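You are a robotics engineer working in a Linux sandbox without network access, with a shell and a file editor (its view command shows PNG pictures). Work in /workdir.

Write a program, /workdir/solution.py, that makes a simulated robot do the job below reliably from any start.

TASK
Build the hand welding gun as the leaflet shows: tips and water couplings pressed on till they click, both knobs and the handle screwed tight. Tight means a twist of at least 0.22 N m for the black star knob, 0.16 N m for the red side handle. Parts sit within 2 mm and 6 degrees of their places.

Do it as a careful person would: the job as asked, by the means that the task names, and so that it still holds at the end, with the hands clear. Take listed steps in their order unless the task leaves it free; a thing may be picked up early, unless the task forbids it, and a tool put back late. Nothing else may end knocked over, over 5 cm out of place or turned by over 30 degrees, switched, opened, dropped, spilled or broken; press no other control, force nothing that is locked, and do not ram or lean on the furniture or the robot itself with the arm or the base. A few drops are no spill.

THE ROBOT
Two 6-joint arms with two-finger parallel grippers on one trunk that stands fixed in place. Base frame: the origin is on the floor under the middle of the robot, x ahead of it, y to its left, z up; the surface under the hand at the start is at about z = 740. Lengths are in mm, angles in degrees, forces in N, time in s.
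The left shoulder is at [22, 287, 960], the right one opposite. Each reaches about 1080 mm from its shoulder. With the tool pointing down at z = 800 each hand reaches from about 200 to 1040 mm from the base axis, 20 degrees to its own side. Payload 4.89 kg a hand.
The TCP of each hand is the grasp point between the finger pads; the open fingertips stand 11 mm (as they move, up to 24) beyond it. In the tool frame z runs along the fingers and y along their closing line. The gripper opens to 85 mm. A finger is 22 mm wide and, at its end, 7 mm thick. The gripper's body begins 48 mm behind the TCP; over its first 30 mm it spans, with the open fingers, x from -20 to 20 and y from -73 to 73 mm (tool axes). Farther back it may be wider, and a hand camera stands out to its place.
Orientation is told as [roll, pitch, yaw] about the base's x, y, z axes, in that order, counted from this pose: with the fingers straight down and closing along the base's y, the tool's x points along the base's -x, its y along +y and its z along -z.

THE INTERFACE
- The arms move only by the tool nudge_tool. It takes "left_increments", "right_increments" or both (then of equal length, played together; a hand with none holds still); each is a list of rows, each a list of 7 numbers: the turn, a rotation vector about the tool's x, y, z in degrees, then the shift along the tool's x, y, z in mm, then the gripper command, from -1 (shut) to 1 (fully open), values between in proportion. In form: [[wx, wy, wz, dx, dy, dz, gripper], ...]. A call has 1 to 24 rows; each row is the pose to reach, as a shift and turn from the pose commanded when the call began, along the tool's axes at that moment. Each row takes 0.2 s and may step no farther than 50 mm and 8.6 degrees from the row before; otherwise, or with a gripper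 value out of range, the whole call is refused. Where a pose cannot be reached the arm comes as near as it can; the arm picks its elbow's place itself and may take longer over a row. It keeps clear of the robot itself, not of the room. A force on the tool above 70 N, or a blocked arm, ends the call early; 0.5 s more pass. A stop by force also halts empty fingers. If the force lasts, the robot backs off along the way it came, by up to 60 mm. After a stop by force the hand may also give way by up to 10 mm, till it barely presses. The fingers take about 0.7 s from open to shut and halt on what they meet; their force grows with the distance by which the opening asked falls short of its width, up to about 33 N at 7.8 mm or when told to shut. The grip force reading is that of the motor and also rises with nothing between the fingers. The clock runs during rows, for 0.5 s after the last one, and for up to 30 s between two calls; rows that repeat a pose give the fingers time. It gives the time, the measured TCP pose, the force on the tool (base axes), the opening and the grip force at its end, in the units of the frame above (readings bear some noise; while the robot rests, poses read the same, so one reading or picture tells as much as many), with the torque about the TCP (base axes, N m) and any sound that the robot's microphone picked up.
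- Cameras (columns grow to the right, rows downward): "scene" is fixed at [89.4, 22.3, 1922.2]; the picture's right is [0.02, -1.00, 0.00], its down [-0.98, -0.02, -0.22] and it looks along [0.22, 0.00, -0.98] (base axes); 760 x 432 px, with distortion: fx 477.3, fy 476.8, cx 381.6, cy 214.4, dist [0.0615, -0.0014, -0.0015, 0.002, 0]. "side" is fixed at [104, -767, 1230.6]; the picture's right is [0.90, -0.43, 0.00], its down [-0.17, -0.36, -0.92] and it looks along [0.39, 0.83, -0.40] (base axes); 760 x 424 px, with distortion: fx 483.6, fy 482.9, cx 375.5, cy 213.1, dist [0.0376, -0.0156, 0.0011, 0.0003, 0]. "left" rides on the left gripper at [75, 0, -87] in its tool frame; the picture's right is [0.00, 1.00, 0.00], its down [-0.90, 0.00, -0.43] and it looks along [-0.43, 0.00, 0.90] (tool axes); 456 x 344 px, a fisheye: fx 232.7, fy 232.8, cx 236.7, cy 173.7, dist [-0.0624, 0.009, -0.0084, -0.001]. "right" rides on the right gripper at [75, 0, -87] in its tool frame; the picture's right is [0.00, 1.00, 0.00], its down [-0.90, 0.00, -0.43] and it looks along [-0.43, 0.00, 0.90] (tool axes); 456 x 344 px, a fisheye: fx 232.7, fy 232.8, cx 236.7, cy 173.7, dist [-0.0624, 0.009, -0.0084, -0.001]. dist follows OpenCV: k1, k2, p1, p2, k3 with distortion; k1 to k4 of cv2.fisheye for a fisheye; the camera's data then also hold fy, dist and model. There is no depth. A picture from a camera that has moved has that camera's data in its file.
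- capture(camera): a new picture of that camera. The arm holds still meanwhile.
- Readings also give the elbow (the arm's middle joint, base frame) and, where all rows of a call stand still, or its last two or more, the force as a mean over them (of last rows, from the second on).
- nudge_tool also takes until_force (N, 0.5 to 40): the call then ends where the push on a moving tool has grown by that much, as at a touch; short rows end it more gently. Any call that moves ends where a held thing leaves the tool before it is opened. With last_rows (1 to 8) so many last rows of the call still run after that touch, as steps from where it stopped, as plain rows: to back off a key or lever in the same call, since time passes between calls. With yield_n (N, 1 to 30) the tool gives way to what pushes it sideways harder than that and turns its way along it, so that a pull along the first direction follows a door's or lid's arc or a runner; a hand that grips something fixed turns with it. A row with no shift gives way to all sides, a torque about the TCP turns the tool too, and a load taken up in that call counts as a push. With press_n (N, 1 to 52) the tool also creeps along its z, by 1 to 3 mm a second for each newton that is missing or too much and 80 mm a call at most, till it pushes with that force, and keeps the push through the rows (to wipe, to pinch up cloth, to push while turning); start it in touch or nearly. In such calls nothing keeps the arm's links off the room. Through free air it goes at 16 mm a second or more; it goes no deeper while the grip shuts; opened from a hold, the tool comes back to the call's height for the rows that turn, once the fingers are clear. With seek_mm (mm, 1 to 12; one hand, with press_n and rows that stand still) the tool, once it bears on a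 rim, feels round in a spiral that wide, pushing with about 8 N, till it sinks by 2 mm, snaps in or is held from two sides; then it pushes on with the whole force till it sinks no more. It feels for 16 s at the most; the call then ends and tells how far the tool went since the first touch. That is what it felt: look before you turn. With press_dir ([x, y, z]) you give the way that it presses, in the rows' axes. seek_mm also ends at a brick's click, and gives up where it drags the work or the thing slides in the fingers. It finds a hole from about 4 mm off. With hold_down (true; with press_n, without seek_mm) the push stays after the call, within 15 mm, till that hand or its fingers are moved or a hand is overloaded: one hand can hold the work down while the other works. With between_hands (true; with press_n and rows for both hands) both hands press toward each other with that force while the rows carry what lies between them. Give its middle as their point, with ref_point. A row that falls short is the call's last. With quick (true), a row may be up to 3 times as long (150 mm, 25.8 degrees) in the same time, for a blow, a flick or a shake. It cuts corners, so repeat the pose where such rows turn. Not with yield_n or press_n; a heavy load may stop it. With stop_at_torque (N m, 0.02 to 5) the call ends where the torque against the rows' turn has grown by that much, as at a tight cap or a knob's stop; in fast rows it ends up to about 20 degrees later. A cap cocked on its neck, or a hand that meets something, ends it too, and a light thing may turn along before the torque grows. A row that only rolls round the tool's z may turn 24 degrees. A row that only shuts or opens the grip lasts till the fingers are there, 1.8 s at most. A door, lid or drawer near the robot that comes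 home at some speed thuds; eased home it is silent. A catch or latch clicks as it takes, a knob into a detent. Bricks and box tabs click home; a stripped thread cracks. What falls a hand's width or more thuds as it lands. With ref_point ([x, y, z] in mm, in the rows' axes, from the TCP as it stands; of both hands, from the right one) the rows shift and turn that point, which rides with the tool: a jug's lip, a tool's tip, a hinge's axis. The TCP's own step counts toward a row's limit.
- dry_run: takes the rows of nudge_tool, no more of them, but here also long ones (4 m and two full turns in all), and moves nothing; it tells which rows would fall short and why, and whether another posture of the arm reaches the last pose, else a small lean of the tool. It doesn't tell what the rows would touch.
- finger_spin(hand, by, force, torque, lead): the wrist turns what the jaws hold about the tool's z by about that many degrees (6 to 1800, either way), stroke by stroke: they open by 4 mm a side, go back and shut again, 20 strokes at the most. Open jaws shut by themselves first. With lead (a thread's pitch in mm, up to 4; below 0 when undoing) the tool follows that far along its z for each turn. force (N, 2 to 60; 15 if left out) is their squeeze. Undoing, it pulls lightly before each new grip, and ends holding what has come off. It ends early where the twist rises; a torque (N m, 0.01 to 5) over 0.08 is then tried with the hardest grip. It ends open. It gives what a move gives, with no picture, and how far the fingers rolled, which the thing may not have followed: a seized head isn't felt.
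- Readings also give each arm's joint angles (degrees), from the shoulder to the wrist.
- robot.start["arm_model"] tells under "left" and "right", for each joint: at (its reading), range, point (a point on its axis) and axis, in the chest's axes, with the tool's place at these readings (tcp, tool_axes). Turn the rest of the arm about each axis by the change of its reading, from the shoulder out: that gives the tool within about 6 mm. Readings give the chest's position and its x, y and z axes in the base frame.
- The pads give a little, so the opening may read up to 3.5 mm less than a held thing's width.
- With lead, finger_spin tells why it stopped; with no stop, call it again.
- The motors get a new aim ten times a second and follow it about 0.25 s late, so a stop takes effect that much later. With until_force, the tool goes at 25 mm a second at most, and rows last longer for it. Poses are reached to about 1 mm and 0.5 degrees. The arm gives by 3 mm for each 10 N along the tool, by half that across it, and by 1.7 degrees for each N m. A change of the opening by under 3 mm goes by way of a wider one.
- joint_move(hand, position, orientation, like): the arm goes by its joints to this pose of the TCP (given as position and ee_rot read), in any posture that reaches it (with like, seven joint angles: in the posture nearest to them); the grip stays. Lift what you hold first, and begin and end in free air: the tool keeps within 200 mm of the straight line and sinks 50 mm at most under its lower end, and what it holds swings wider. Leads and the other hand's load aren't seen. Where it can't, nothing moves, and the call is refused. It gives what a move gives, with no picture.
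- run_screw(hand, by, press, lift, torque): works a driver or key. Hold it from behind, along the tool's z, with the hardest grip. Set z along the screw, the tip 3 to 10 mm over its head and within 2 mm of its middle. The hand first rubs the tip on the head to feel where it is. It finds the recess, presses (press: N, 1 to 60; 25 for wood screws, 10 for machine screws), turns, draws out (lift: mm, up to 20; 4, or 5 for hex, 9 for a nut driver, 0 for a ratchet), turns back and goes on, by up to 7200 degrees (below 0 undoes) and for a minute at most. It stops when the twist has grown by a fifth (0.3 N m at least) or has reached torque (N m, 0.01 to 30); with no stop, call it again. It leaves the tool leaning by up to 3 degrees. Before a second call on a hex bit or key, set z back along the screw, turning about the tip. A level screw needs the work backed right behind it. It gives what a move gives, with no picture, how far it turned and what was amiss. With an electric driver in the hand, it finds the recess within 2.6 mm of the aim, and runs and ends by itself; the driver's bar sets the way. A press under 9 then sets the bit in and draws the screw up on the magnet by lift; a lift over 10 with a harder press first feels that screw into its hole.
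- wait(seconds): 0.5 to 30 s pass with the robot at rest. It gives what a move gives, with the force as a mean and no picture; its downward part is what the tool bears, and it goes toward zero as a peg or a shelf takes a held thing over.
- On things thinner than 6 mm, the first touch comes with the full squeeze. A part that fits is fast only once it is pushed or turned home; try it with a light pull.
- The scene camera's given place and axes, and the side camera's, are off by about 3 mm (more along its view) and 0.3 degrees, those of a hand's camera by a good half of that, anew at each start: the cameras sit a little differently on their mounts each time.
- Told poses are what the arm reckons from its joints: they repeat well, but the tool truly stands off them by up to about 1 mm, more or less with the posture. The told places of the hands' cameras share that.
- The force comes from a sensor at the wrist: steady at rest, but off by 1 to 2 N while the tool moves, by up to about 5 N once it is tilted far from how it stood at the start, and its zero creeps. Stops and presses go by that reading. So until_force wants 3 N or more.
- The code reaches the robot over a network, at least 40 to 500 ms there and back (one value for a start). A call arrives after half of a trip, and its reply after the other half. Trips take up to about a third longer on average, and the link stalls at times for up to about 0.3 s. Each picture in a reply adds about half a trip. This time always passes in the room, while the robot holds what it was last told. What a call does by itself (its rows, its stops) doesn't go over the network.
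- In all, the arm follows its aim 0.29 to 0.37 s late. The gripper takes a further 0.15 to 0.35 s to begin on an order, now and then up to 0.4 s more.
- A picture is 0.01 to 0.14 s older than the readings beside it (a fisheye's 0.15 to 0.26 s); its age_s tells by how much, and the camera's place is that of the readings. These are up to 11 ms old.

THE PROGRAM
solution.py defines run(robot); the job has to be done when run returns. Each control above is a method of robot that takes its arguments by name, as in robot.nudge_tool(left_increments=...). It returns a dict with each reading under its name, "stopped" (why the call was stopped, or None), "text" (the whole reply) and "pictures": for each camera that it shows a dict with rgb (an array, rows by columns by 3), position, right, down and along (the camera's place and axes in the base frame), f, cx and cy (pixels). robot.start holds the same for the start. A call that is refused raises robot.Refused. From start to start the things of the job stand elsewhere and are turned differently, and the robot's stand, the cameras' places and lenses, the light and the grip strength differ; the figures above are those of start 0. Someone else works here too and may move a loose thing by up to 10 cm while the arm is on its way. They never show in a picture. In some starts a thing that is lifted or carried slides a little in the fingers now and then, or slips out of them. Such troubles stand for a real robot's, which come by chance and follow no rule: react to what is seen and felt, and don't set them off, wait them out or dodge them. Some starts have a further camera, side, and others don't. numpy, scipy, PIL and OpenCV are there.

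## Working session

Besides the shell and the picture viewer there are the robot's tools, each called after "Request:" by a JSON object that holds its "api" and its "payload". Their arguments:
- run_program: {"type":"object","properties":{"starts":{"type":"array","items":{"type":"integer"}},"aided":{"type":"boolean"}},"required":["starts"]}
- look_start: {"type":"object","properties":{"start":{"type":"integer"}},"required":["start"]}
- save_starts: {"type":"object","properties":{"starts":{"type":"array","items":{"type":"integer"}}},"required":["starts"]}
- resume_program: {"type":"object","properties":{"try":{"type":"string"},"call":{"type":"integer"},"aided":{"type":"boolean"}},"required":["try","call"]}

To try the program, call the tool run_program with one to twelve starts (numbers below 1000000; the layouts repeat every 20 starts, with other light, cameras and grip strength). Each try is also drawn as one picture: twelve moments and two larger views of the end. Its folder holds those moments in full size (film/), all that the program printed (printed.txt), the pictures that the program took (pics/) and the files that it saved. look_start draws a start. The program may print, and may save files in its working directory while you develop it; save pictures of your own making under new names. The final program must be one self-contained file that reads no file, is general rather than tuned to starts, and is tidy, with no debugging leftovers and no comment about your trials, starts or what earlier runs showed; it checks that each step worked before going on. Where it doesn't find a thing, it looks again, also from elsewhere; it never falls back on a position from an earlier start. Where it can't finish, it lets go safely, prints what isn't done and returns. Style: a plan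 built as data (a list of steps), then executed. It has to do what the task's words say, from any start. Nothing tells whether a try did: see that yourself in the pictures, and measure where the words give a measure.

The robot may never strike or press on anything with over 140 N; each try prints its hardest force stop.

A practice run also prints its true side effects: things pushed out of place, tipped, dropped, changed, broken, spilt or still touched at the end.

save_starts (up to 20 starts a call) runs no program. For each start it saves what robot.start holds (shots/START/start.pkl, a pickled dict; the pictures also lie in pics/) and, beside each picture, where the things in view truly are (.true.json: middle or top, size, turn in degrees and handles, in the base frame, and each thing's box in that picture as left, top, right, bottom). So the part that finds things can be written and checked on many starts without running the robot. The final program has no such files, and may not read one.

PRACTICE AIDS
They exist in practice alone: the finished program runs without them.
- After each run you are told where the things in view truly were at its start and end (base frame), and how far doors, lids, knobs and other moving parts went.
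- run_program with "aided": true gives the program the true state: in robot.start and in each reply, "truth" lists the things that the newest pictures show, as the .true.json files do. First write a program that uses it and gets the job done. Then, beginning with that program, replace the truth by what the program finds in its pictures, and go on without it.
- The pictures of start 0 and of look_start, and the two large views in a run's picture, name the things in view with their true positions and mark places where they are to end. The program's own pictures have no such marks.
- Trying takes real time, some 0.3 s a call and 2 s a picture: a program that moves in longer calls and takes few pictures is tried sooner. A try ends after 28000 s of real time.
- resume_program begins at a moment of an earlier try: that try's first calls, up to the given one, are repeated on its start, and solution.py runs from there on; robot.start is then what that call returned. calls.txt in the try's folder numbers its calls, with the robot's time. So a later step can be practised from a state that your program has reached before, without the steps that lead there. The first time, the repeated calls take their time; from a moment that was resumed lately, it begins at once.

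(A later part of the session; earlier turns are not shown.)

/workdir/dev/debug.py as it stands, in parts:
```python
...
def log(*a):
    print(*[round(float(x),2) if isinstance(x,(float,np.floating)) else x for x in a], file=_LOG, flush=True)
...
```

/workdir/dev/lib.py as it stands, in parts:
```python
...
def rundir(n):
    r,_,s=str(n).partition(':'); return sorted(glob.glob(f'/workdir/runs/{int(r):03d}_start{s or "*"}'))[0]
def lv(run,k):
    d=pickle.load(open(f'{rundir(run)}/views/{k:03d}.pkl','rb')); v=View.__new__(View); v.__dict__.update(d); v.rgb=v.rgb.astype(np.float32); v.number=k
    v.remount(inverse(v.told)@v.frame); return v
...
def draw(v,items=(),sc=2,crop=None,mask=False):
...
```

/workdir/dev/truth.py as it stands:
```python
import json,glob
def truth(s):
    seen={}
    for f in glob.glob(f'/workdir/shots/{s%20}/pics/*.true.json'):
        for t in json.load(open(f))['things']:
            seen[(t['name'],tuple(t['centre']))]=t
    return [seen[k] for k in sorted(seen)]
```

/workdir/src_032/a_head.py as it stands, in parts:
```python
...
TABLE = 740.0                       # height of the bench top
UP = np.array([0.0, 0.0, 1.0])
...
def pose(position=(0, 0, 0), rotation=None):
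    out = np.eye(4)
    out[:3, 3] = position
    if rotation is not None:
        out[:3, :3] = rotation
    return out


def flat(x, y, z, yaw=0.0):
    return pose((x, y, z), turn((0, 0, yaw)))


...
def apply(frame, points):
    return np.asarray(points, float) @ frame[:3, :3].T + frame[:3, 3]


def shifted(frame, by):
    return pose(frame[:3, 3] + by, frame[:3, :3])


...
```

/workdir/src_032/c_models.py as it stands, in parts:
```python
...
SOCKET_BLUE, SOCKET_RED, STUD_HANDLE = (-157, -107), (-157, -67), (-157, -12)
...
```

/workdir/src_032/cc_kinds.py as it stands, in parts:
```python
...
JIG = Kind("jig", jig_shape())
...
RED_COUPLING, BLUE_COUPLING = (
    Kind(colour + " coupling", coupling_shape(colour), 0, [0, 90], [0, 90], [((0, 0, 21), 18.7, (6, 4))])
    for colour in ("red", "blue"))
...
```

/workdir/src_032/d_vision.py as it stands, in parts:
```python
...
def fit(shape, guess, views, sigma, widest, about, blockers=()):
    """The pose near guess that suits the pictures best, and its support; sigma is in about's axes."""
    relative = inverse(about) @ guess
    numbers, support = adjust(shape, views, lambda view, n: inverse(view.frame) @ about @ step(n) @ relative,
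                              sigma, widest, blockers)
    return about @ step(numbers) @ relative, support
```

View /workdir/t.png

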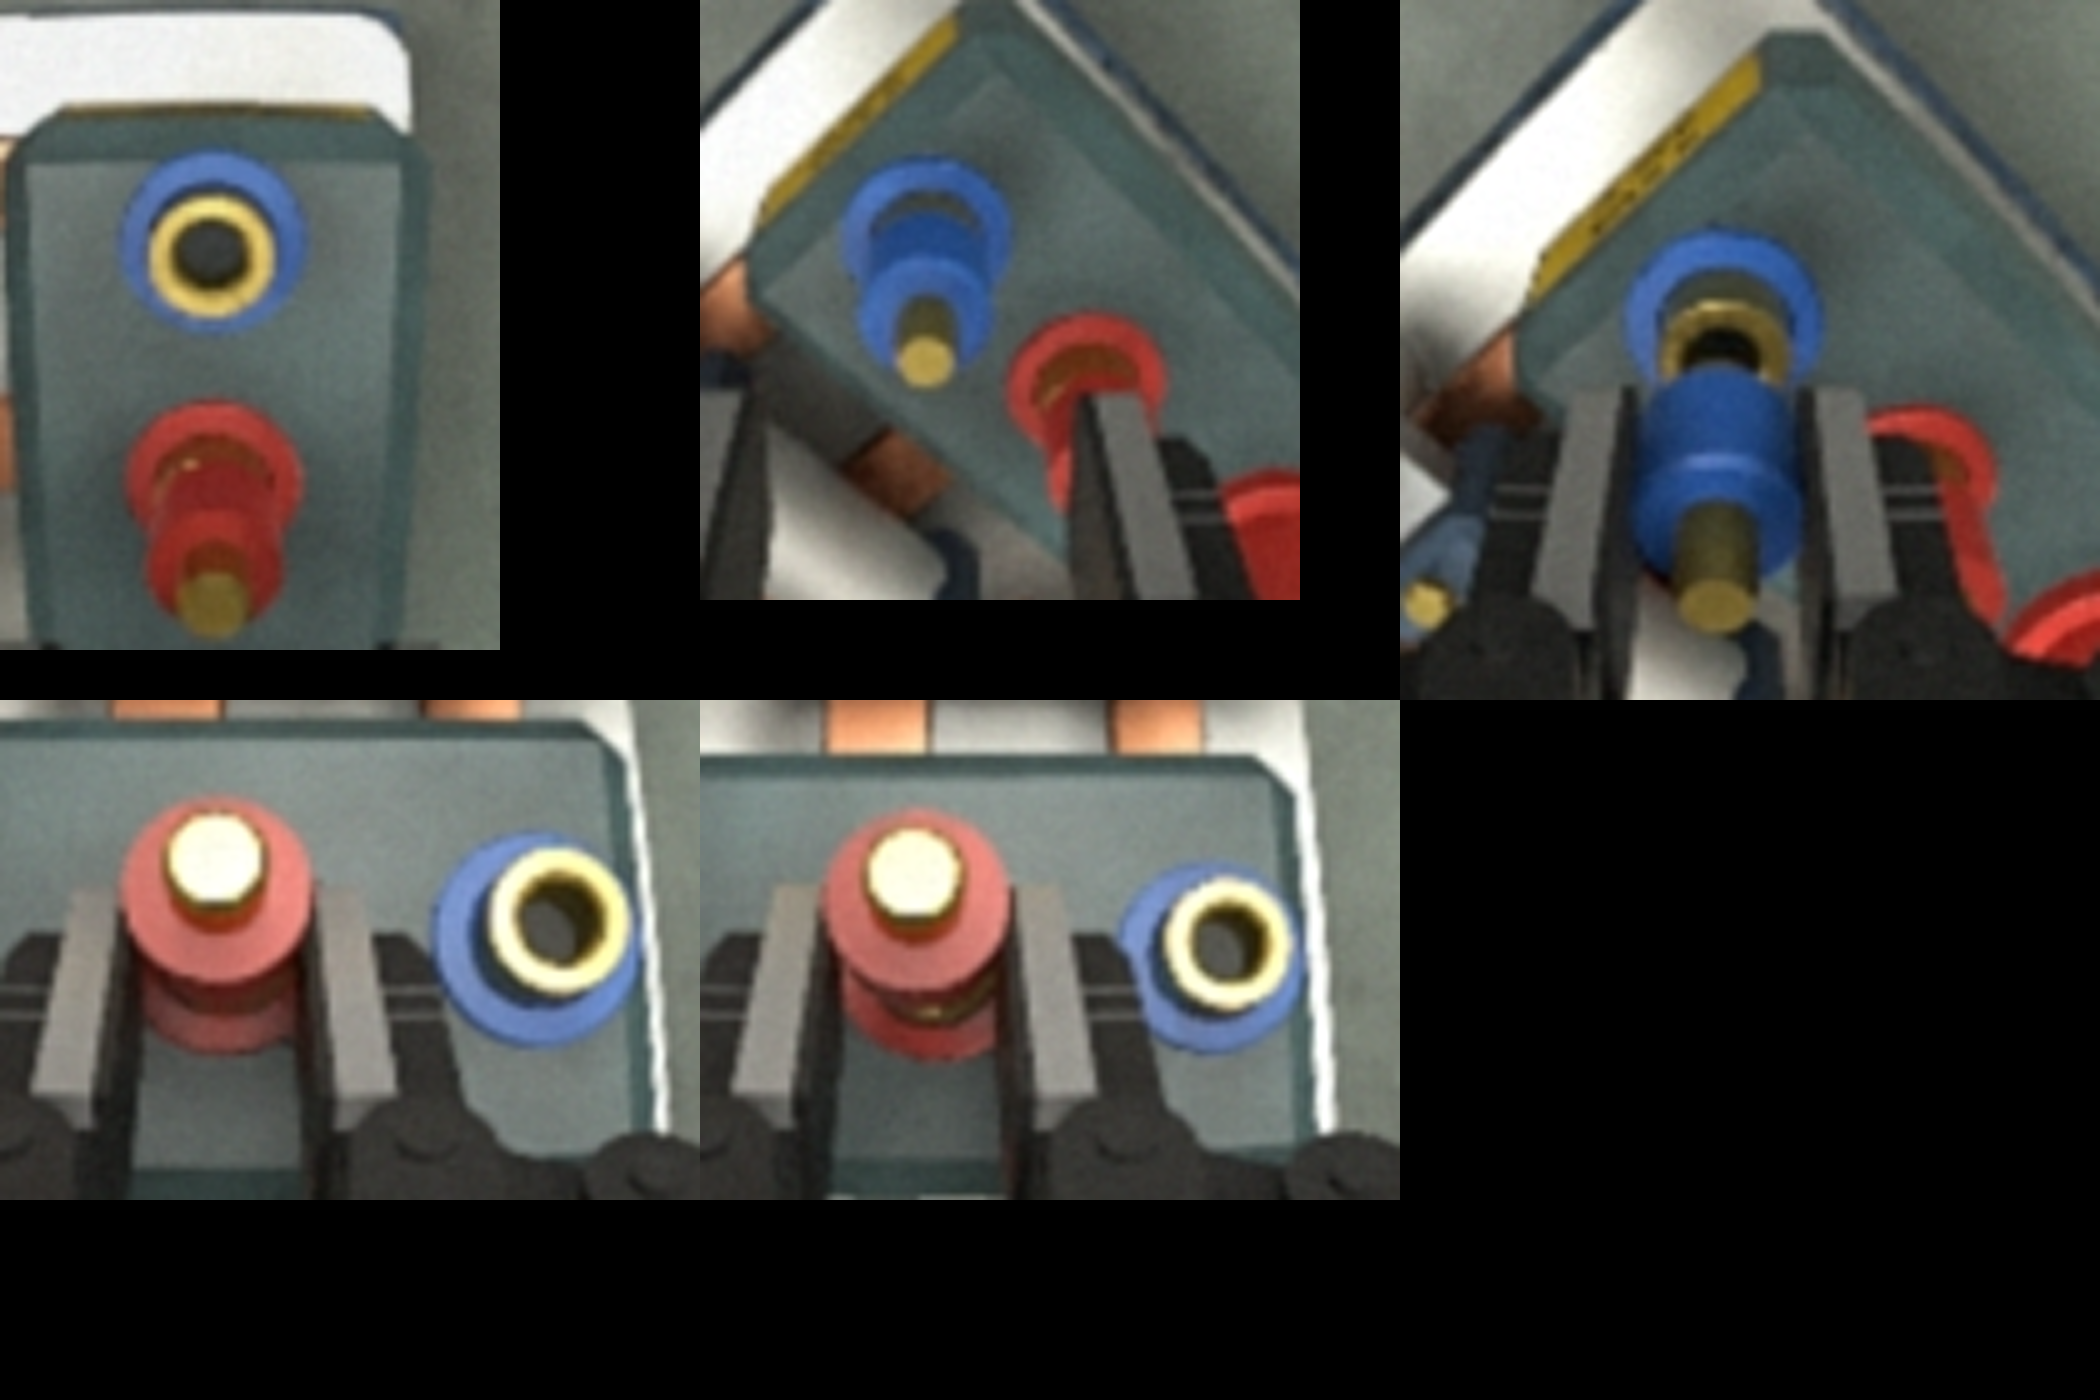

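```bash
cd /workdir/dev; cat > h155.py <<'E'
from lib import *
import re
def logviews(run):
    L=open(rundir(run)+'/log.txt').read().splitlines(); out={}; cur=None
    for l in L:
        if l.startswith('=='): cur=l[3:]; out[cur]=[]
        m=re.match(r'\s+view (\d+)',l)
        if m and cur: out[cur].append(int(m.group(1)))
    return out
for run in sys.argv[1:]:
    vs=logviews(run)
    T=truth(rundir(run)) if False else None
    last=[lv(run,vs['red coupling'][-1]),lv(run,vs['blue coupling'][-1])]
    # jig from the handle position is not logged: start from the tool pose
    res=[]
    for name,kind,v in (('red',RED_COUPLING,last[0]),('blue',BLUE_COUPLING,last[1])):
        best=None
        p=v.tool[:3,3].copy(); p[2]=TABLE+81.5
        # socket ring on the housing gives the base
        for dx,dy in itertools.product((-2,0,2),(-2,0,2)):
            g=pose(p+(dx,dy,0))
            f,s=fit(kind.shape,g,[v],(2,2,0,0,0,0),5,g)
            if best is None or s>best[1]: best=(f,s)
        f=best[0]; prof=[]
        for dz in (-3,-2,-1,0,1,2,3,4,5,6):
            d=(v.frame[:3,3]-apply(f,(0,0,28))); d=d/d[2]
            g=shifted(f,dz*d)
            f2,s=fit(kind.shape,g,[v],(1,1,0,0,0,0),2,g); prof.append(s)
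        print(run,name,f[:3,3].round(1),v.tool[:3,3].round(1),np.round(prof,2))
E
python3 h155.py 032:155 032:154 032:153 032:150 032:148; sed -n '30,50p' ../src/c_models.py
```

```text
032:155 red [678.7 378.1 821.5] [677.5 378.4 907.1] [0.36 0.39 0.4  0.41 0.41 0.41 0.41 0.4  0.41 0.41]
032:155 blue [637.6 378.  821.5] [635.9 377.6 910.1] [0.59 0.62 0.65 0.66 0.66 0.66 0.65 0.65 0.63 0.61]
032:154 red [428.7 428.1 821.5] [427.8 427.2 910.7] [0.41 0.45 0.46 0.48 0.5  0.51 0.51 0.52 0.53 0.53]
032:154 blue [389.1 428.6 821.5] [389.  427.8 912. ] [0.47 0.49 0.51 0.53 0.54 0.55 0.56 0.57 0.56 0.55]
032:153 red [477.2 277.6 821.5] [477.1 277.5 911.3] [0.53 0.55 0.55 0.56 0.57 0.58 0.59 0.58 0.57 0.56]
032:153 blue [438.6 276.7 821.5] [441.1 275.1 910.1] [0.63 0.65 0.66 0.68 0.68 0.68 0.68 0.67 0.66 0.63]
032:150 red [479.6 377.8 821.5] [475.9 380.4 908.7] [0.52 0.54 0.57 0.59 0.61 0.62 0.64 0.64 0.63 0.62]
032:150 blue [439.6 377.8 821.5] [436.6 379.9 910.2] [0.59 0.61 0.63 0.65 0.67 0.68 0.68 0.68 0.67 0.65]
032:148 red [478.6 376.7 821.5] [473.4 373.1 910.3] [0.53 0.56 0.57 0.6  0.62 0.63 0.64 0.65 0.65 0.64]
032:148 blue [438.2 376.3 821.5] [438.5 377.  911.6] [0.58 0.59 0.62 0.64 0.65 0.66 0.67 0.67 0.66 0.65]
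    s.post(*STUD_BUS, 2.5, 75, 80, samples=0)
    s.colour = "cream"
    s.block(78.8, 91, -125, 15, 13, 40, rounded=3, spacing=5)
    s.block(-71.2, -54.8, -8.2, 8.2, DECK, 41, rounded=2)
    s.colour = "copper"
    s.block(-124, 35.5, -119.8, -100.2, DECK, 40, rounded=2, spacing=5)
    s.block(-124, 27, -67.1, -46.9, DECK, 41, rounded=2, spacing=5)
    s.block(26.8, 68.7, -68.1, -45.9, DECK, 57, rounded=2)
    s.colour = "teal"
    s.solid(rectangle(-190, -124, -123, 13), DECK, 82)
    for socket, colour in ((SOCKET_BLUE, "blue"), (SOCKET_RED, "red")):
        s.colour = colour
        s.post(*socket, 13.85, 82, 82.7, "e", samples=0)
        s.colour = "brass"
        s.post(*socket, 8.8, 82, 92.6, "e", samples=0)
        s.hole(*socket, 5.4, 85, 92.6)
    return s


def backdrop_shape():
    """The back of the bench and the wall, in the gun's frame: no place for a hand."""
```

```bash
cd /workdir/dev; cat > h155b.py <<'E'
from lib import *
import re
from h155 import logviews
E
sed -i 's/^for run in sys.argv\[1:\]:/for run in (sys.argv[1:] if __name__=="__main__" else []):/' h155.py
cat >> h155b.py <<'E'
for run in sys.argv[1:]:
    vs=logviews(run)
    vb=lv(run,vs['blue coupling'][-1])
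    for name,kind,sock,k in (('red',RED_COUPLING,SOCKET_RED,vs['red coupling'][-1]),('blue',BLUE_COUPLING,SOCKET_BLUE,vs['blue coupling'][-1])):
        v=lv(run,k); p=v.tool[:3,3].copy(); p[2]=TABLE
        best=None
        for dx,dy,yaw in itertools.product((-3,0,3),(-3,0,3),(90,)):
            G=pose(p+(dx,dy,0))@flat(0,0,0,-yaw)@flat(-sock[0],-sock[1],0)
            about=G@flat(*sock,82)
            f,s=fit(JIG.shape,G,[v],(2,2,0,0,0,1),5,about,[(kind.shape,G@flat(*sock,81.5))])
            if best is None or s>best[1]: best=(f,s)
        G=best[0]; prof=[]
        g=G@flat(*sock,81.5)
        fits=[fit(kind.shape,shifted(g,dz*UP),[v],(0.1,0.1,3,0,0,0),3,g) for dz in (-2,0,2,4,6)]
        f,s=max(fits,key=lambda r:r[1])
        print(run,name,'jig',round(best[1],2),'dz',(f[:3,3]-g[:3,3]).round(2),round(s,2))
E
python3 h155b.py 032:155 032:154 032:153 032:150 032:148 029:127 024:106 024:107
```

```text
032:155 red jig 0.4 dz [0.   0.06 0.59] 0.33
032:155 blue jig 0.52 dz [-0.03 -0.04  1.3 ] 0.66
032:154 red jig 0.39 dz [-0.03  0.    0.35] 0.48
032:154 blue jig 0.35 dz [-0.07  0.11  2.31] 0.52
032:153 red jig 0.53 dz [ 0.01  0.04 -0.78] 0.56
032:153 blue jig 0.32 dz [-0.06 -0.1   2.1 ] 0.67
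032:150 red jig 0.53 dz [-0.09 -0.06  1.12] 0.59
032:150 blue jig 0.53 dz [-0.02 -0.02  2.41] 0.68
032:148 red jig 0.42 dz [-0.02 -0.01  1.38] 0.63
032:148 blue jig 0.39 dz [-0.02  0.    1.61] 0.66
029:127 red jig 0.52 dz [-0.01  0.04  0.64] 0.58
029:127 blue jig 0.33 dz [0.12 0.12 0.73] 0.54
024:106 red jig 0.38 dz [ 0.   -0.02  1.94] 0.57
024:106 blue jig 0.25 dz [ 0.   -0.03 -2.42] 0.19
024:107 red jig 0.46 dz [0.05 0.11 1.94] 0.49
024:107 blue jig 0.26 dz [-0.02  0.02  0.41] 0.3
```

```bash
cd /workdir/dev; cat ../src/h_scene.py; sed -n '1,58p' ../src/cc_kinds.py
```

```text
# ------------------------------------------------------------------ knowing the bench

SURVEY_HEIGHT = TABLE + 300
SURVEY_LINES = {"left": (750, 500, 250), "right": (0, -250, -500)}
# Where a camera is calibrated from: the hand's yaw and pitch, and its offset from a landmark's middle.
CALIBRATION = ((0, 0, 0, 10), (80, 10, 0, -25), (120, -10, 0, 55),
               (-40, 20, 25, 10), (-80, 0, 0, 75), (-120, 10, 0, -45))


class Scene:
    """The two arms, and what is known of the things on the bench."""

    def __init__(self, robot):
        self.arms = [Arm(robot, side) for side in ("left", "right")]
        self.active = None          # the arm that is out over the bench
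        self.jig, self.fixed, self.loose, self.mounted = None, [], [], []
        self.load = None            # the thing in the active hand, with its pose in the tool's frame
        self.bench = {}             # the bench's colour in each hand's pictures
        self.slants = itertools.cycle((0, 35, -35))
        self.demand = 0.1           # the least merit for which a part that is looked for counts as found

    def things(self, without=None):
        built = [Thing(kind, self.jig.frame @ seat) for kind, seat in self.mounted]
        return [thing for thing in [self.jig, *self.fixed, *built, *self.loose] if thing not in (None, without)]

    def use(self, arm):
        """Makes room for an arm by parking the other."""
        if arm is not self.active:
            self.park()
            self.active = arm
        if arm.jig is not None:
            self.jig.frame = arm.jig

    def park(self):
        if self.active:
            self.travel(self.active, hand_at((80, np.sign(self.active.base[1]) * 770, SURVEY_HEIGHT)), FULLY_OPEN)
            self.active = None

    def outline(self, arm, opening=None):
        """Points on the hand and its load, in the tool's frame."""
        points = [hand_skin(round(width)) for width in {arm.opening, opening or arm.opening}]
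        if self.load:
            points.append(apply(self.load.frame, self.load.kind.skin))
        return np.vstack(points)

    def raised(self, arm, tool, opening=None, room=10.0, margin=6):
        """A tool pose, lifted until the hand and its load have room below them."""
        short = room - Ground(self.things()).headroom(apply(tool, self.outline(arm, opening)), margin)
        return shifted(tool, max(short, 0) * UP)

    def travel(self, arm, target, opening=None):
        """Takes a hand to target: up, over whatever stands in the way, and down. A load is kept low."""
        self.use(arm)
        ground, outline = Ground(self.things()), self.outline(arm, opening)
        path, probes = [arm.aim] + arm.way_to(target), [arm.aim] + arm.way_to(target, stride=15, twist=4)
        far = not is_near(arm.aim, pose((*target[:2, 3], arm.aim[2, 3]), arm.aim[:3, :3]), 30, 1)
        needs = []
        for tool in probes:
            points, floor = apply(tool, outline), TABLE + far * (48 + lean_of(tool) if self.load else 100)
            needs.append(tool[2, 3] + max(12 - ground.headroom(points, 15), floor - points[:, 2].min()))
        rows_apart = np.abs(np.arange(len(path))[:, None] - np.linspace(0, len(path) - 1, len(probes)))
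        levels = (needs - (25 if self.load else 0) * np.maximum(rows_apart - 1.5, 0)).max(1)
        crossing = [shifted(tool, max(level - tool[2, 3], 0) * UP) for tool, level in zip(path, levels)]
        arm.play(arm.way_to(crossing[0], stride=25) + crossing[1:] + arm.way_to(target, crossing[-1], 25) + [target],
                 opening)
        if not is_near(arm.tool, target, 4, 3):
            raise Trouble("the hand did not get to its place")

    def views_from(self, arm, tools):
        self.use(arm)
        tools = [self.raised(arm, tool, FULLY_OPEN, 15, 15) for tool in map(arm.nearest, tools) if tool is not None]
        views = []
        for tool in filter(arm.solve, tools):
            with contextlib.suppress(Trouble):
                self.travel(arm, tool, FULLY_OPEN)
            views.append(arm.look())
        return views

    def sweep(self, arm, distances):
        """Pictures of an arm's half of the bench from high up."""
        lines = enumerate(SURVEY_LINES[arm.side])
        return self.views_from(arm, [hand_at((x, y, SURVEY_HEIGHT)) for k, y in lines for x in distances[::(-1) ** k]])

    def calibrate(self, arm, landmark):
        """Finds how a hand's camera truly sits, from views of one thing; gives that thing's pose, or None."""
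        above = np.r_[landmark.middle[:2], TABLE + 150]
        tools = [hand_at(above + (x, y, 0) + turn(yaw * UP) @ (15 + 3 * pitch, 0, 0), yaw, pitch)
                 for yaw, pitch, x, y in CALIBRATION]
        tools = [tool for tool in tools if arm.solve(tool)]
        if len(tools) < 4:
            return None
        views = self.views_from(arm, tools)
        numbers, support = adjust(
            landmark.kind.shape, views, lambda view, n: inverse(view.told @ step(n[:6])) @ landmark.frame @ step(n[6:]),
            (2, 2, 2, 0.2, 0.2, 0.2, 5, 5, 1, 0, 0, 3), 12)
        log("calibrated", arm.side, landmark.kind.name, numbers, support)
        if support < 0.5:
            return None
        arm.mount = step(numbers[:6])
        return landmark.frame @ step(numbers[6:])

    def workspace(self):
        """Two corners of the stretch of bench that the parts lie on."""
        corners = apply(self.jig.frame, [(-700, -295, 0), (640, 425, 0)])[:, :2]
        return corners.min(0), corners.max(0)

    def survey(self, parts):
        """Finds the jig, calibrates the cameras on it, and finds the parts and whatever stands about."""
        self.active = self.arms[1]
        views = []
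        for distances in ((330, 500, 670), (415, 585, 755)):
            views += [view for arm in self.arms for view in self.sweep(arm, distances)]
            self.bench = {side: bench_colour([view for view in views if view.side == side]) for side in SURVEY_LINES}
            self.jig = next(iter(find(views, self.bench, (200, -600), (1000, 800), [JIG], [])), None)
            if self.jig:
                break
        else:
            raise Trouble("the jig is nowhere to be seen")
        far = self.jig.frame[0, 3] + 170
        if far > 720:
            views += [view for arm in self.arms[::-1] for view in self.sweep(arm, (min(far, 830),))]
        self.take_stock(views, [LEAFLET, RACK])
        for arm in self.arms[::-1]:
            arm.jig = self.calibrate(arm, self.jig)
            if arm.jig is None:
                any(self.calibrate(arm, thing) is not None for thing in self.fixed if thing.kind is RACK)
        if all(arm.jig is None for arm in self.arms):
            raise Trouble("the jig cannot be measured")
        self.use(self.active)
        for view in views:
            view.remount(next(arm.mount for arm in self.arms if arm.side == view.side))
        self.take_stock(views, [LEAFLET, RACK, TRAY, *parts])
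        for thing in self.fixed[1:] + self.loose:
            log("found", thing.kind.name, thing.middle, yaw_of(thing.frame), thing.frame[2, 2], thing.merit)

    def take_stock(self, views, kinds):
        backdrop = Thing(BACKDROP, self.jig.frame)
        found = find(views, self.bench, *self.workspace(), kinds, [self.jig, backdrop])
        self.fixed = [backdrop] + [thing for thing in found if not thing.kind.grips]
        self.loose = [thing for thing in found if thing.kind.grips]

    def views_around(self, point):
        """Pictures of one spot from three sides, others each time, by whichever arm reaches it best."""
        tools = [hand_at((*point[:2], TABLE + 170), yaw) for yaw in next(self.slants) + np.array((-110, 0, 110))]
        arm = max(self.arms, key=lambda arm: sum(bool(arm.solve(tool)) for tool in tools) + (arm is self.active) / 2)
        return self.views_from(arm, tools)

    def find_near(self, kind, point, known, views=(), expected=()):
        """Looks round a point for a part; gives it, or None."""
        low, high = self.workspace()
        found = find([*views, *self.views_around(point)], self.bench, np.maximum(point[:2] - 230, low),
                     np.minimum(point[:2] + 230, high), [kind], known, expected, self.demand)
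        return next(iter(found), None)

    def leads(self, kind, near):
        """Where a part may be: where it was last, or else where something like it shows on the bench."""
        if near is not None:
            yield near
        low, high = self.workspace()
        for first in (100, 160):
            distances = np.linspace(low[0] + first, min(low[0] + first + 420, 860), 4)
            views = [view for arm in self.arms for view in self.sweep(arm, distances)]
            for thing in find(views, self.bench, low, high, [kind] * 3, self.things(), least=0.05):
                yield thing.middle

    def unmask(self, kind):
        """Looks closely at the loose parts of other kinds; gives one that turns out to be of this kind, or None."""
        others = [thing for thing in self.loose if thing.kind is not kind]
        for other in sorted(others, key=lambda other: abs(other.kind.radius - kind.radius)):
            views, reach = self.views_around(other.middle), other.kind.radius + 30
            found = find(views, self.bench, other.middle[:2] - reach, other.middle[:2] + reach, [kind, other.kind],
                         self.things(other), least=self.demand)
            log("doubted", other.kind.name, other.middle, [(thing.kind.name, thing.merit) for thing in found])
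            if found and found[0].kind is kind:
                self.loose.remove(other)
                return found[0]
        return None

    def search(self, kind, near=None):
        """Finds a part that is not where it was thought to be, or has not been seen yet."""
        finds = (self.find_near(kind, point, self.things()) for point in self.leads(kind, near))
        thing = next(filter(None, finds), None) or self.unmask(kind)
        if thing is None:
            self.demand = max(0.75 * self.demand, 0.06)
            raise Missing(f"the {kind.name} is nowhere to be seen")
        log("refound", kind.name, thing.middle, thing.frame[:3, 2], thing.merit)
        self.loose.append(thing)
        return thing

    def check_on(self, thing, view):
        """Brings a loose thing's pose, and its neighbours', up to date from a close view; tells if it is there."""
        kind, others, middle = thing.kind, self.things(thing), thing.middle[:2]
        reach = 90 + kind.radius / 2
        seen = next(iter(find([view], self.bench, middle - reach, middle + reach, [kind], others, [thing])), None)
        log("close look", kind.name, seen and (seen.middle - thing.middle, seen.frame[:3, 2], yaw_of(seen.frame), seen.merit))
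        if not seen or not any(is_near(like, seen.frame, 8, 25) for like in kind.alike(thing.frame)):
            seen = self.find_near(kind, middle, others, [view], [thing])
            log("second look", kind.name, seen and (seen.middle - thing.middle, seen.frame[:3, 2], yaw_of(seen.frame), seen.merit))
        if not seen:
            return False
        thing.frame = seen.frame
        for other in self.loose:
            if other is not thing and np.linalg.norm(other.middle[:2] - middle) < other.kind.radius + 60:
                frame, support = refit(other, [view], self.things(other), 2)
                if support > 0.5:
                    other.frame = frame
        return True


# ------------------------------------------------------------------ kinds of things

# A grip closes on a point along the part's y, turned if need be; depths tell how far the fingertips pass that point.
Grip = namedtuple("Grip", "point width depths turned", defaults=((0, 0, 0),))


class Kind:
    """A sort of thing: its shape, the ways it can rest on the bench and where it can be gripped."""

    def __init__(self, name, shape, period=360, tilts=(0,), landings=(0,), grips=(), ends=()):
        self.name, self.shape, self.grips = name, shape, [Grip(*grip) for grip in grips]
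        self.period = period        # turn about its z after which it looks the same; 0 if round
        corners = shape.corners()
        length = corners[:, 2].max()
        self.compact = period < 360 and not ends
        if self.compact:
            ends = [((0, 0, length / 2), length, (5, 2), (90, 0, 0))]
        self.ends = [Grip(*grip) for grip in ends]      # for tight places; they lift only a compact part
        self.middle = (corners.min(0) + corners.max(0)) / 2
        self.radius = np.linalg.norm((corners - self.middle)[:, :2], axis=1).max()
        self.skin = np.vstack([corners, shape.points])
        self.tilts = np.array(tilts)
        self.rests = [self.tilted(tilt) for tilt in tilts]
        self.landings = [self.tilted(tilt) for tilt in landings]        # how it may be let go, the best first

    def tilted(self, tilt):
        """Its pose on the bench when tipped over by an angle; a long part tips about its length."""
        about = (tilt, 0, 0) if self.period == 360 else (0, tilt, 0)
        frame = pose(rotation=turn(about)) @ flat(0, 0, 0, self.period % 360 / 2 if tilt % 180 else 0)
        return shifted(frame, (0, 0, -apply(frame, self.skin)[:, 2].min()))

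    def rest_of(self, frame):
        """The number of the rest that a pose is nearest to."""
        sideways = frame[2, 1] if self.period == 360 else np.hypot(*frame[2, :2])
        return int(np.abs(self.tilts - bearing((frame[2, 2], sideways))).argmin())

    def period_at(self, frame):
        """The turn about the vertical that leaves it looking the same when it lies like this."""
        return self.period if abs(frame[2, 2]) > 0.95 else 360

    def poses_at(self, spot, attitude, yaws=range(0, 360, 15)):
        """The poses in which it stands on a spot of the bench, tilted like attitude."""
        lowest = apply(attitude, self.skin)[:, 2].min()
        frame = shifted(attitude, -np.r_[apply(attitude, self.middle)[:2], lowest])
        frames = [frame] if abs(frame[2, 2]) > 0.99 or self.period == 360 else [frame, frame @ flat(0, 0, 0, 180)]
        return [flat(*spot[:2], TABLE, yaw) @ frame for yaw in yaws for frame in frames]

    def settled(self, frame):
        """The pose that it comes to rest in when it is let go."""
        rest = self.rests[self.rest_of(frame)]
        axis = 0 if abs(rest[2, 2]) > 0.95 else 2
        return self.poses_at(apply(frame, self.middle), rest, [bearing(frame[:3, axis]) - bearing(rest[:3, axis])])[0]

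    def alike(self, frame):
        """The poses that cannot be told from this one."""
        period = self.period or (15 if abs(frame[2, 2]) > 0.95 else 180)
```

```bash
cd /workdir/dev; cat > z155.py <<'E'
from lib import *
from PIL import Image
ims=[]
for run,k in [('032:155',k) for k in (222,223,224,226,227,228)]:
    v=lv(run,k)
    im=np.array(draw(v,sc=1))
    r=im.astype(int); m=(r[...,0]>r[...,1]*1.8)&(r[...,0]>70); m[:,:150]=0; m[:,320:]=0; m[260:]=0
    y,x=np.median(np.nonzero(m),axis=1).astype(int)
    c=im[max(y-55,0):y+55,x-55:x+55]
    ims.append(cv2.resize(c,(550,550),interpolation=cv2.INTER_CUBIC))
Image.fromarray(np.vstack([np.hstack(ims[:3]),np.hstack(ims[3:])])).save('/workdir/t.png')
E
python3 z155.py
```

```text
(no output)
```

View /workdir/t.png

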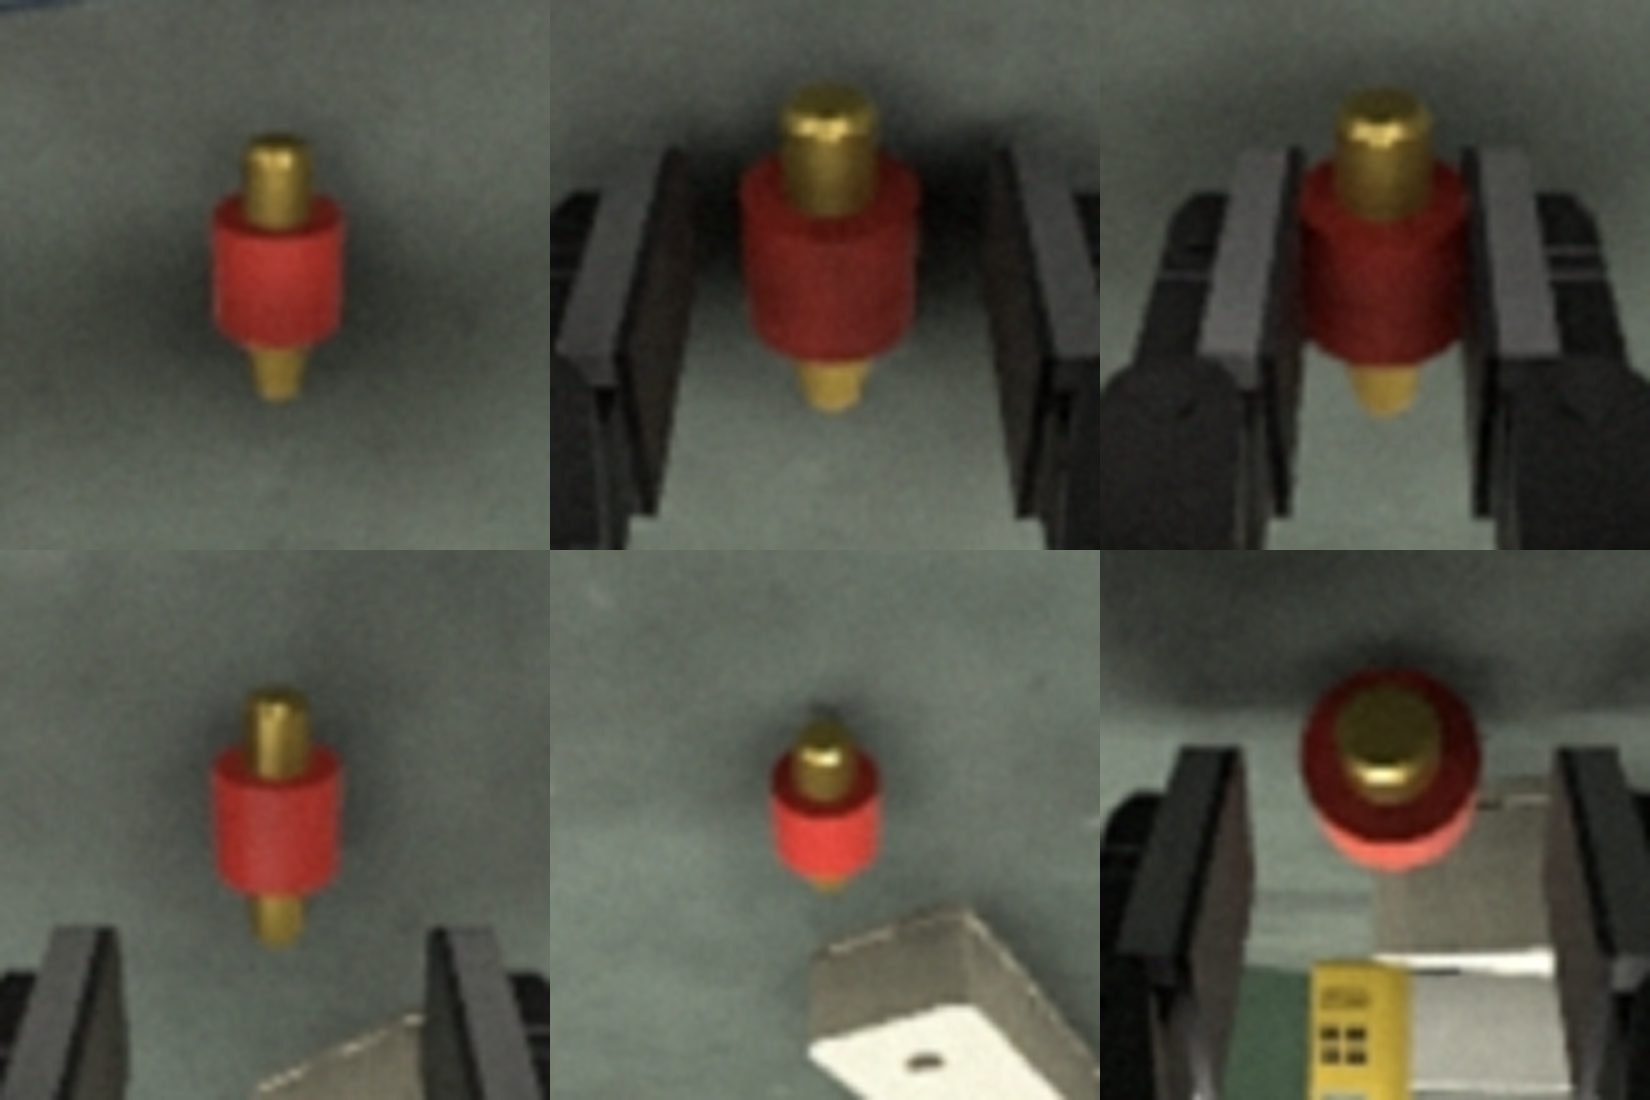

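```bash
cd /workdir/dev; cat ../src/b_shape.py; cat ../src/d_vision.py; sed -n '58,62p' ../src/cc_kinds.py
```

```text
# ------------------------------------------------------------------ solid models

def rectangle(x0, x1, y0, y1):
    return [(x0, y0), (x1, y0), (x1, y1), (x0, y1)]


def arc(x, y, radius, start=0.0, end=360.0, count=12):
    angles = np.radians(np.linspace(start, end, count, endpoint=end - start != 360))
    return [(x + radius * np.cos(a), y + radius * np.sin(a)) for a in angles]


def across(axis):
    """Two unit vectors square to an axis and to each other."""
    first = unit(np.cross(axis, (0, 1, 0) if abs(axis[1]) < 0.9 else (1, 0, 0)))
    return first, np.cross(axis, first)


def circle(centre, radius, axis, count):
    """Points on a circle, and its direction at each."""
    u, v = across(np.asarray(axis, float))
    angles = np.arange(count)[:, None] * 2 * np.pi / count
    return centre + radius * (np.cos(angles) * u + np.sin(angles) * v), np.cos(angles) * v - np.sin(angles) * u


Solid = namedtuple("Solid", "normals offsets corners colour")
Relief = namedtuple("Relief", "origin heights colours")


class Shape:
    """A rigid thing: the edges a camera sees, and convex solids that hide and collide."""

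    def __init__(self, colour):
        self.colour = colour        # of the solids added next
        self.points, self.tangents = np.zeros((0, 3)), np.zeros((0, 3))
        self.rods, self.domes = [], []      # their outline depends on the viewpoint
        self.solids, self.holes = [], []

    def _add(self, points, tangents):
        self.points = np.vstack([self.points, points])
        self.tangents = np.vstack([self.tangents, tangents])

    def line(self, corners, z, spacing=3.0, frame=np.eye(4)):
        for a, b in zip(corners, corners[1:]):
            a, b = apply(frame, [(*a, z), (*b, z)])
            count = max(1, round(np.linalg.norm(b - a) / spacing))
            along = (np.arange(count)[:, None] + 0.5) / count
            self._add(a + along * (b - a), np.tile(unit(b - a), (count, 1)))

    def ring(self, centre, radius, axis=UP, count=24):
        self._add(*circle(centre, radius, axis, count))

    def solid(self, outline, z0, z1, frame=np.eye(4)):
        """A prism on a convex, anticlockwise outline."""
        outline = np.array(outline, float)
        sides = np.roll(outline, -1, 0) - outline
        normals = unit(np.c_[sides[:, 1], -sides[:, 0], np.zeros(len(sides))])
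        offsets = np.r_[(normals[:, :2] * outline).sum(1), z1, -z0]
        normals = np.vstack([normals, UP, -UP]) @ frame[:3, :3].T
        corners = apply(frame, [(x, y, z) for x, y in outline for z in (z0, z1)])
        self.solids.append(Solid(normals, offsets + normals @ frame[:3, 3], corners, self.colour))

    def block(self, x0, x1, y0, y1, z0, z1, rounded=1.0, spacing=3.0):
        self.solid(rectangle(x0, x1, y0, y1), z0, z1)
        for y in (y0, y1):
            self.line([(x0 + rounded, y), (x1 - rounded, y)], z1, spacing)
        for x in (x0, x1):
            self.line([(x, y0 + rounded), (x, y1 - rounded)], z1, spacing)

    def rod(self, start, end, radius, rims="", samples=4, taper=0.0):
        """A cylinder, or a cone that narrows by taper; rims names the ends that show a circle."""
        start, end = np.array(start, float), np.array(end, float)
        axis = unit(end - start)
        self.solid(arc(0, 0, radius - taper / 2), 0, np.linalg.norm(end - start),
                   pose(start, np.array([*across(axis), axis]).T))
        if samples:
            self.rods.append((start, end, radius, taper, samples))
        if "s" in rims:
            self.ring(start, radius, axis)
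        if "e" in rims:
            self.ring(end, radius - taper, axis)

    def post(self, x, y, radius, z0, z1, rims="", samples=4, taper=0.0):
        self.rod((x, y, z0), (x, y, z1), radius, rims, samples, taper)

    def dome(self, radius, z0, z1):
        self.domes.append((z0 * UP, np.array([radius, radius, z1 - z0])))
        self.post(0, 0, 0.72 * radius, z0, z0 + 0.69 * (z1 - z0), samples=0)
        self.post(0, 0, 0.3 * radius, z0, z1, samples=0)

    def hole(self, x, y, radius, z0, z1):
        self.holes.append(((x, y, z1), radius))
        for z in (z0, z1):
            self.ring((x, y, z), radius, count=16)

    def edges(self, eye):
        """Edge points and their directions, as seen from eye."""
        points, tangents = [self.points], [self.tangents]
        for centre, radii in self.domes:
            rim, along = circle(0, 1, unit((eye - centre) / radii), 32)
            points.append((centre + rim * radii)[rim[:, 2] > 0])
            tangents.append(unit(along * radii)[rim[:, 2] > 0])
        for start, end, radius, taper, samples in self.rods:
            axis = unit(end - start)
            out = eye - start - axis * ((eye - start) @ axis)
            near = min(1.0, radius / max(np.linalg.norm(out), 1e-6))
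            for side in (1, -1):
                rim = near * unit(out) + side * np.sqrt(1 - near ** 2) * np.cross(axis, unit(out))
                first, run = start + radius * rim, end - start - taper * rim
                points.append(first + (np.arange(samples)[:, None] + 0.5) / samples * run)
                tangents.append(np.tile(unit(run), (samples, 1)))
        return np.vstack(points), np.vstack(tangents)

    def hides(self, points, eye, margin=-0.6):
        """Which points lie behind a solid, each solid grown by margin."""
        hidden = np.zeros(len(points), bool)
        for solid in self.solids:
            rate = (eye - points) @ solid.normals.T
            rate[np.abs(rate) < 1e-9] = 1e-9
            t = (solid.offsets + margin - points @ solid.normals.T) / rate
            hidden |= np.where(rate < 0, t, 0).max(1) < np.where(rate > 0, t, 1).min(1).clip(max=1)
        return hidden

    def distance(self, points):
        """About how far each point lies outside the shape."""
        return np.min([(points @ solid.normals.T - solid.offsets).max(1) for solid in self.solids], 0)

    def corners(self):
        return np.vstack([solid.corners for solid in self.solids])

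    def relief(self, frame, cell=1.0, border=0):
        """The shape seen from straight above, on a grid: heights (-inf beside it) and colours."""
        corners = apply(frame, self.corners())[:, :2] / cell
        origin = np.floor(corners.min(0)).astype(int) - border
        size = np.ceil(corners.max(0)).astype(int) + border + 1 - origin
        heights, colours = np.full(size, -np.inf), np.full(size, "", object)
        for solid in self.solids:
            normals = solid.normals @ frame[:3, :3].T
            corners = apply(frame, solid.corners)[:, :2] / cell - origin
            (x0, y0), (x1, y1) = corners.min(0).astype(int), corners.max(0).astype(int) + 1
            places = cell * (np.stack(np.mgrid[x0:x1, y0:y1], -1) + origin)
            room = solid.offsets + normals @ frame[:3, 3] - places @ normals[:, :2].T
            slope = np.where(np.abs(normals[:, 2]) < 1e-6, 1e-6, normals[:, 2])
            top, bottom = (room / slope)[..., slope > 0].min(-1), (room / slope)[..., slope < 0].max(-1)
            seen = (top >= bottom) & (top > heights[x0:x1, y0:y1])
            heights[x0:x1, y0:y1][seen] = top[seen]
            colours[x0:x1, y0:y1][seen] = solid.colour
        return Relief(origin, heights, colours)


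# ------------------------------------------------------------------ pictures

class View:
    """One picture of a hand's fisheye camera, with the place it was taken from."""

    def __init__(self, picture, side, tool, opening, mount):
        self.rgb = np.asarray(picture["rgb"], np.float32)
        self.focal = np.array([picture["f"], picture["fy"]])
        self.centre = np.array([picture["cx"], picture["cy"]])
        self.lens = np.r_[np.asarray(picture["dist"], float)[::-1], 1.0]
        axes = np.array([picture["right"], picture["down"], picture["along"]], float).T
        self.told = pose(picture["position"], Rotation.from_matrix(axes).as_matrix())
        self.side, self.tool, self.opening = side, tool, opening
        self.remount(mount)

    def remount(self, mount):
        self.frame = self.told @ mount
        self.eye = self.frame[:3, 3]
        height, width = self.rgb.shape[:2]
        clear = np.zeros((height, width), np.uint8)
        cv2.circle(clear, (width // 2, height // 2), int(0.485 * width), 1, -1)
        clear[:4] = clear[-4:] = 0
        for x0, x1, y0, y1, z0, z1 in gripper_boxes(self.opening)[:-2]:
            corners = np.array(list(itertools.product((x0 - 1, x1 + 1), (y0 - 1, y1 + 1), (z0, z1 + 1))))
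            outline = cv2.convexHull(self.project(apply(self.tool, corners)).astype(np.int32))
            cv2.fillConvexPoly(clear, outline, 0)
        self.clear = clear

    def pixels(self, local):
        """Pixels of points given in the camera's axes."""
        off_axis = np.hypot(local[..., 0], local[..., 1]) + 1e-9
        angle = np.minimum(np.arctan2(off_axis, local[..., 2]), 1.5)
        scale = angle * np.polyval(self.lens, angle ** 2) / off_axis
        return local[..., :2] * scale[..., None] * self.focal + self.centre

    def project(self, points):
        return self.pixels(apply(inverse(self.frame), points))

    def shows(self, pixels):
        return sample(self.clear, pixels, cv2.INTER_NEAREST) > 0

    def edge_offsets(self, pixels, normals, reach):
        """How far along each normal the likeliest edge lies, and how distinct it is (0 to 1)."""
        along = np.arange(-reach - 1.5, reach + 1.51, 0.5)
        lines = pixels[:, None] + along[None, :, None] * normals[:, None]
        sideways = (normals[:, ::-1] * (-1, 1))[:, None]
        profile = sum(sample(self.rgb, lines + k * sideways, cv2.INTER_CUBIC) for k in (-1, 0, 1)) / 3
        slope = np.linalg.norm(profile[:, 3:] - profile[:, :-3], axis=2) / 1.5
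        along = (along[3:] + along[:-3]) / 2
        before, here, after = slope[:, :-2], slope[:, 1:-1], slope[:, 2:]
        merit = np.where((here >= after) & (here > before),
                         here ** 0.7 * np.exp(-(along[1:-1] / reach) ** 2), 0)
        best = np.arange(len(pixels)), merit.argmax(1)
        a, b, c = before[best], here[best], after[best]
        found = merit[best] > 0
        offsets = along[1:-1][best[1]] + 0.25 * (a - c) / np.minimum(a - 2 * b + c, -1e-6)
        return np.where(found, offsets, 0), found * b ** 2 / (b ** 2 + 12.0 ** 2)


def sample(image, pixels, how=cv2.INTER_LINEAR):
    grid = np.asarray(pixels, np.float32)
    if grid.ndim == 2:
        return cv2.remap(image, grid[None], None, how)[0]
    return cv2.remap(image, grid, None, how)


def visible_edges(shape, view, local, blockers):
    """The edge points that a view shows of a shape at pose local (in the camera's axes)."""
    eye = inverse(local)[:3, 3]
    points, tangents = shape.edges(eye)
    pixels = view.pixels(apply(local, points))
    keep = view.shows(pixels) & (np.abs((unit(eye - points) * tangents).sum(1)) < 0.95)
    keep[keep] = ~shape.hides(points[keep], eye)
    for other, place in blockers:
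        into = inverse(place) @ view.frame
        keep[keep] = ~other.hides(apply(into @ local, points[keep]), into[:3, 3], 0.5)
    points, tangents, pixels = points[keep], tangents[keep], pixels[keep]
    direction = unit(view.pixels(apply(local, points + 0.1 * tangents)) - pixels)
    return points, pixels, direction[:, ::-1] * (1, -1)


def adjust(shape, views, local_pose, sigma, widest, blockers=()):
    """Finds the numbers for which local_pose(view, numbers) lays the shape on the pictures' edges.

    sigma tells how far each number may be from zero, widest how many pixels away an edge may be.
    Also gives the share of the edges that are borne out by the pictures.
    """
    sigma = np.asarray(sigma, float)
    free = np.flatnonzero(sigma)
    numbers, support = np.zeros(len(sigma)), 0.0
    stiffness = (0.6 / sigma[free]) ** 2
    for reach in np.geomspace(widest, 1.5, int(2.6 * np.log(widest)) + 1):
        slopes, misses, weights = [], [], []
        for view in views:
            points, pixels, normals = visible_edges(shape, view, local_pose(view, numbers), blockers)
            if len(points) == 0:
                continue
            offsets, distinct = view.edge_offsets(pixels, normals, reach)
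            moved = [view.pixels(apply(local_pose(view, numbers + 0.01 * np.eye(len(sigma))[k]), points))
                     for k in free]
            slopes.append(((np.array(moved) - pixels) * normals).sum(2).T / 0.01)
            misses.append(offsets)
            weights.append(distinct)
        if sum(map(len, misses)) < 12:
            return numbers, 0.0
        slopes, misses, weights = np.vstack(slopes), np.concatenate(misses), np.concatenate(weights)
        change = np.zeros(len(free))
        for softness in (1.0, 0.6, 0.4, 0.3, 0.25, 0.25):
            weight = weights / (1 + ((misses - slopes @ change) / (softness * reach)) ** 2)
            change = np.linalg.solve(slopes.T @ (slopes * weight[:, None]) + np.diag(stiffness),
                                     slopes.T @ (weight * misses) - stiffness * numbers[free])
        numbers[free] += change
        support = float(np.mean(weights * np.exp(-(misses - slopes @ change) ** 2)))
    return numbers, support


def fit(shape, guess, views, sigma, widest, about, blockers=()):
    """The pose near guess that suits the pictures best, and its support; sigma is in about's axes."""
    relative = inverse(about) @ guess
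    numbers, support = adjust(shape, views, lambda view, n: inverse(view.frame) @ about @ step(n) @ relative,
                              sigma, widest, blockers)
    return about @ step(numbers) @ relative, support
        period = self.period or (15 if abs(frame[2, 2]) > 0.95 else 180)
        return [frame @ flat(0, 0, 0, yaw) for yaw in range(0, 360, period)]


JIG = Kind("jig", jig_shape())
```

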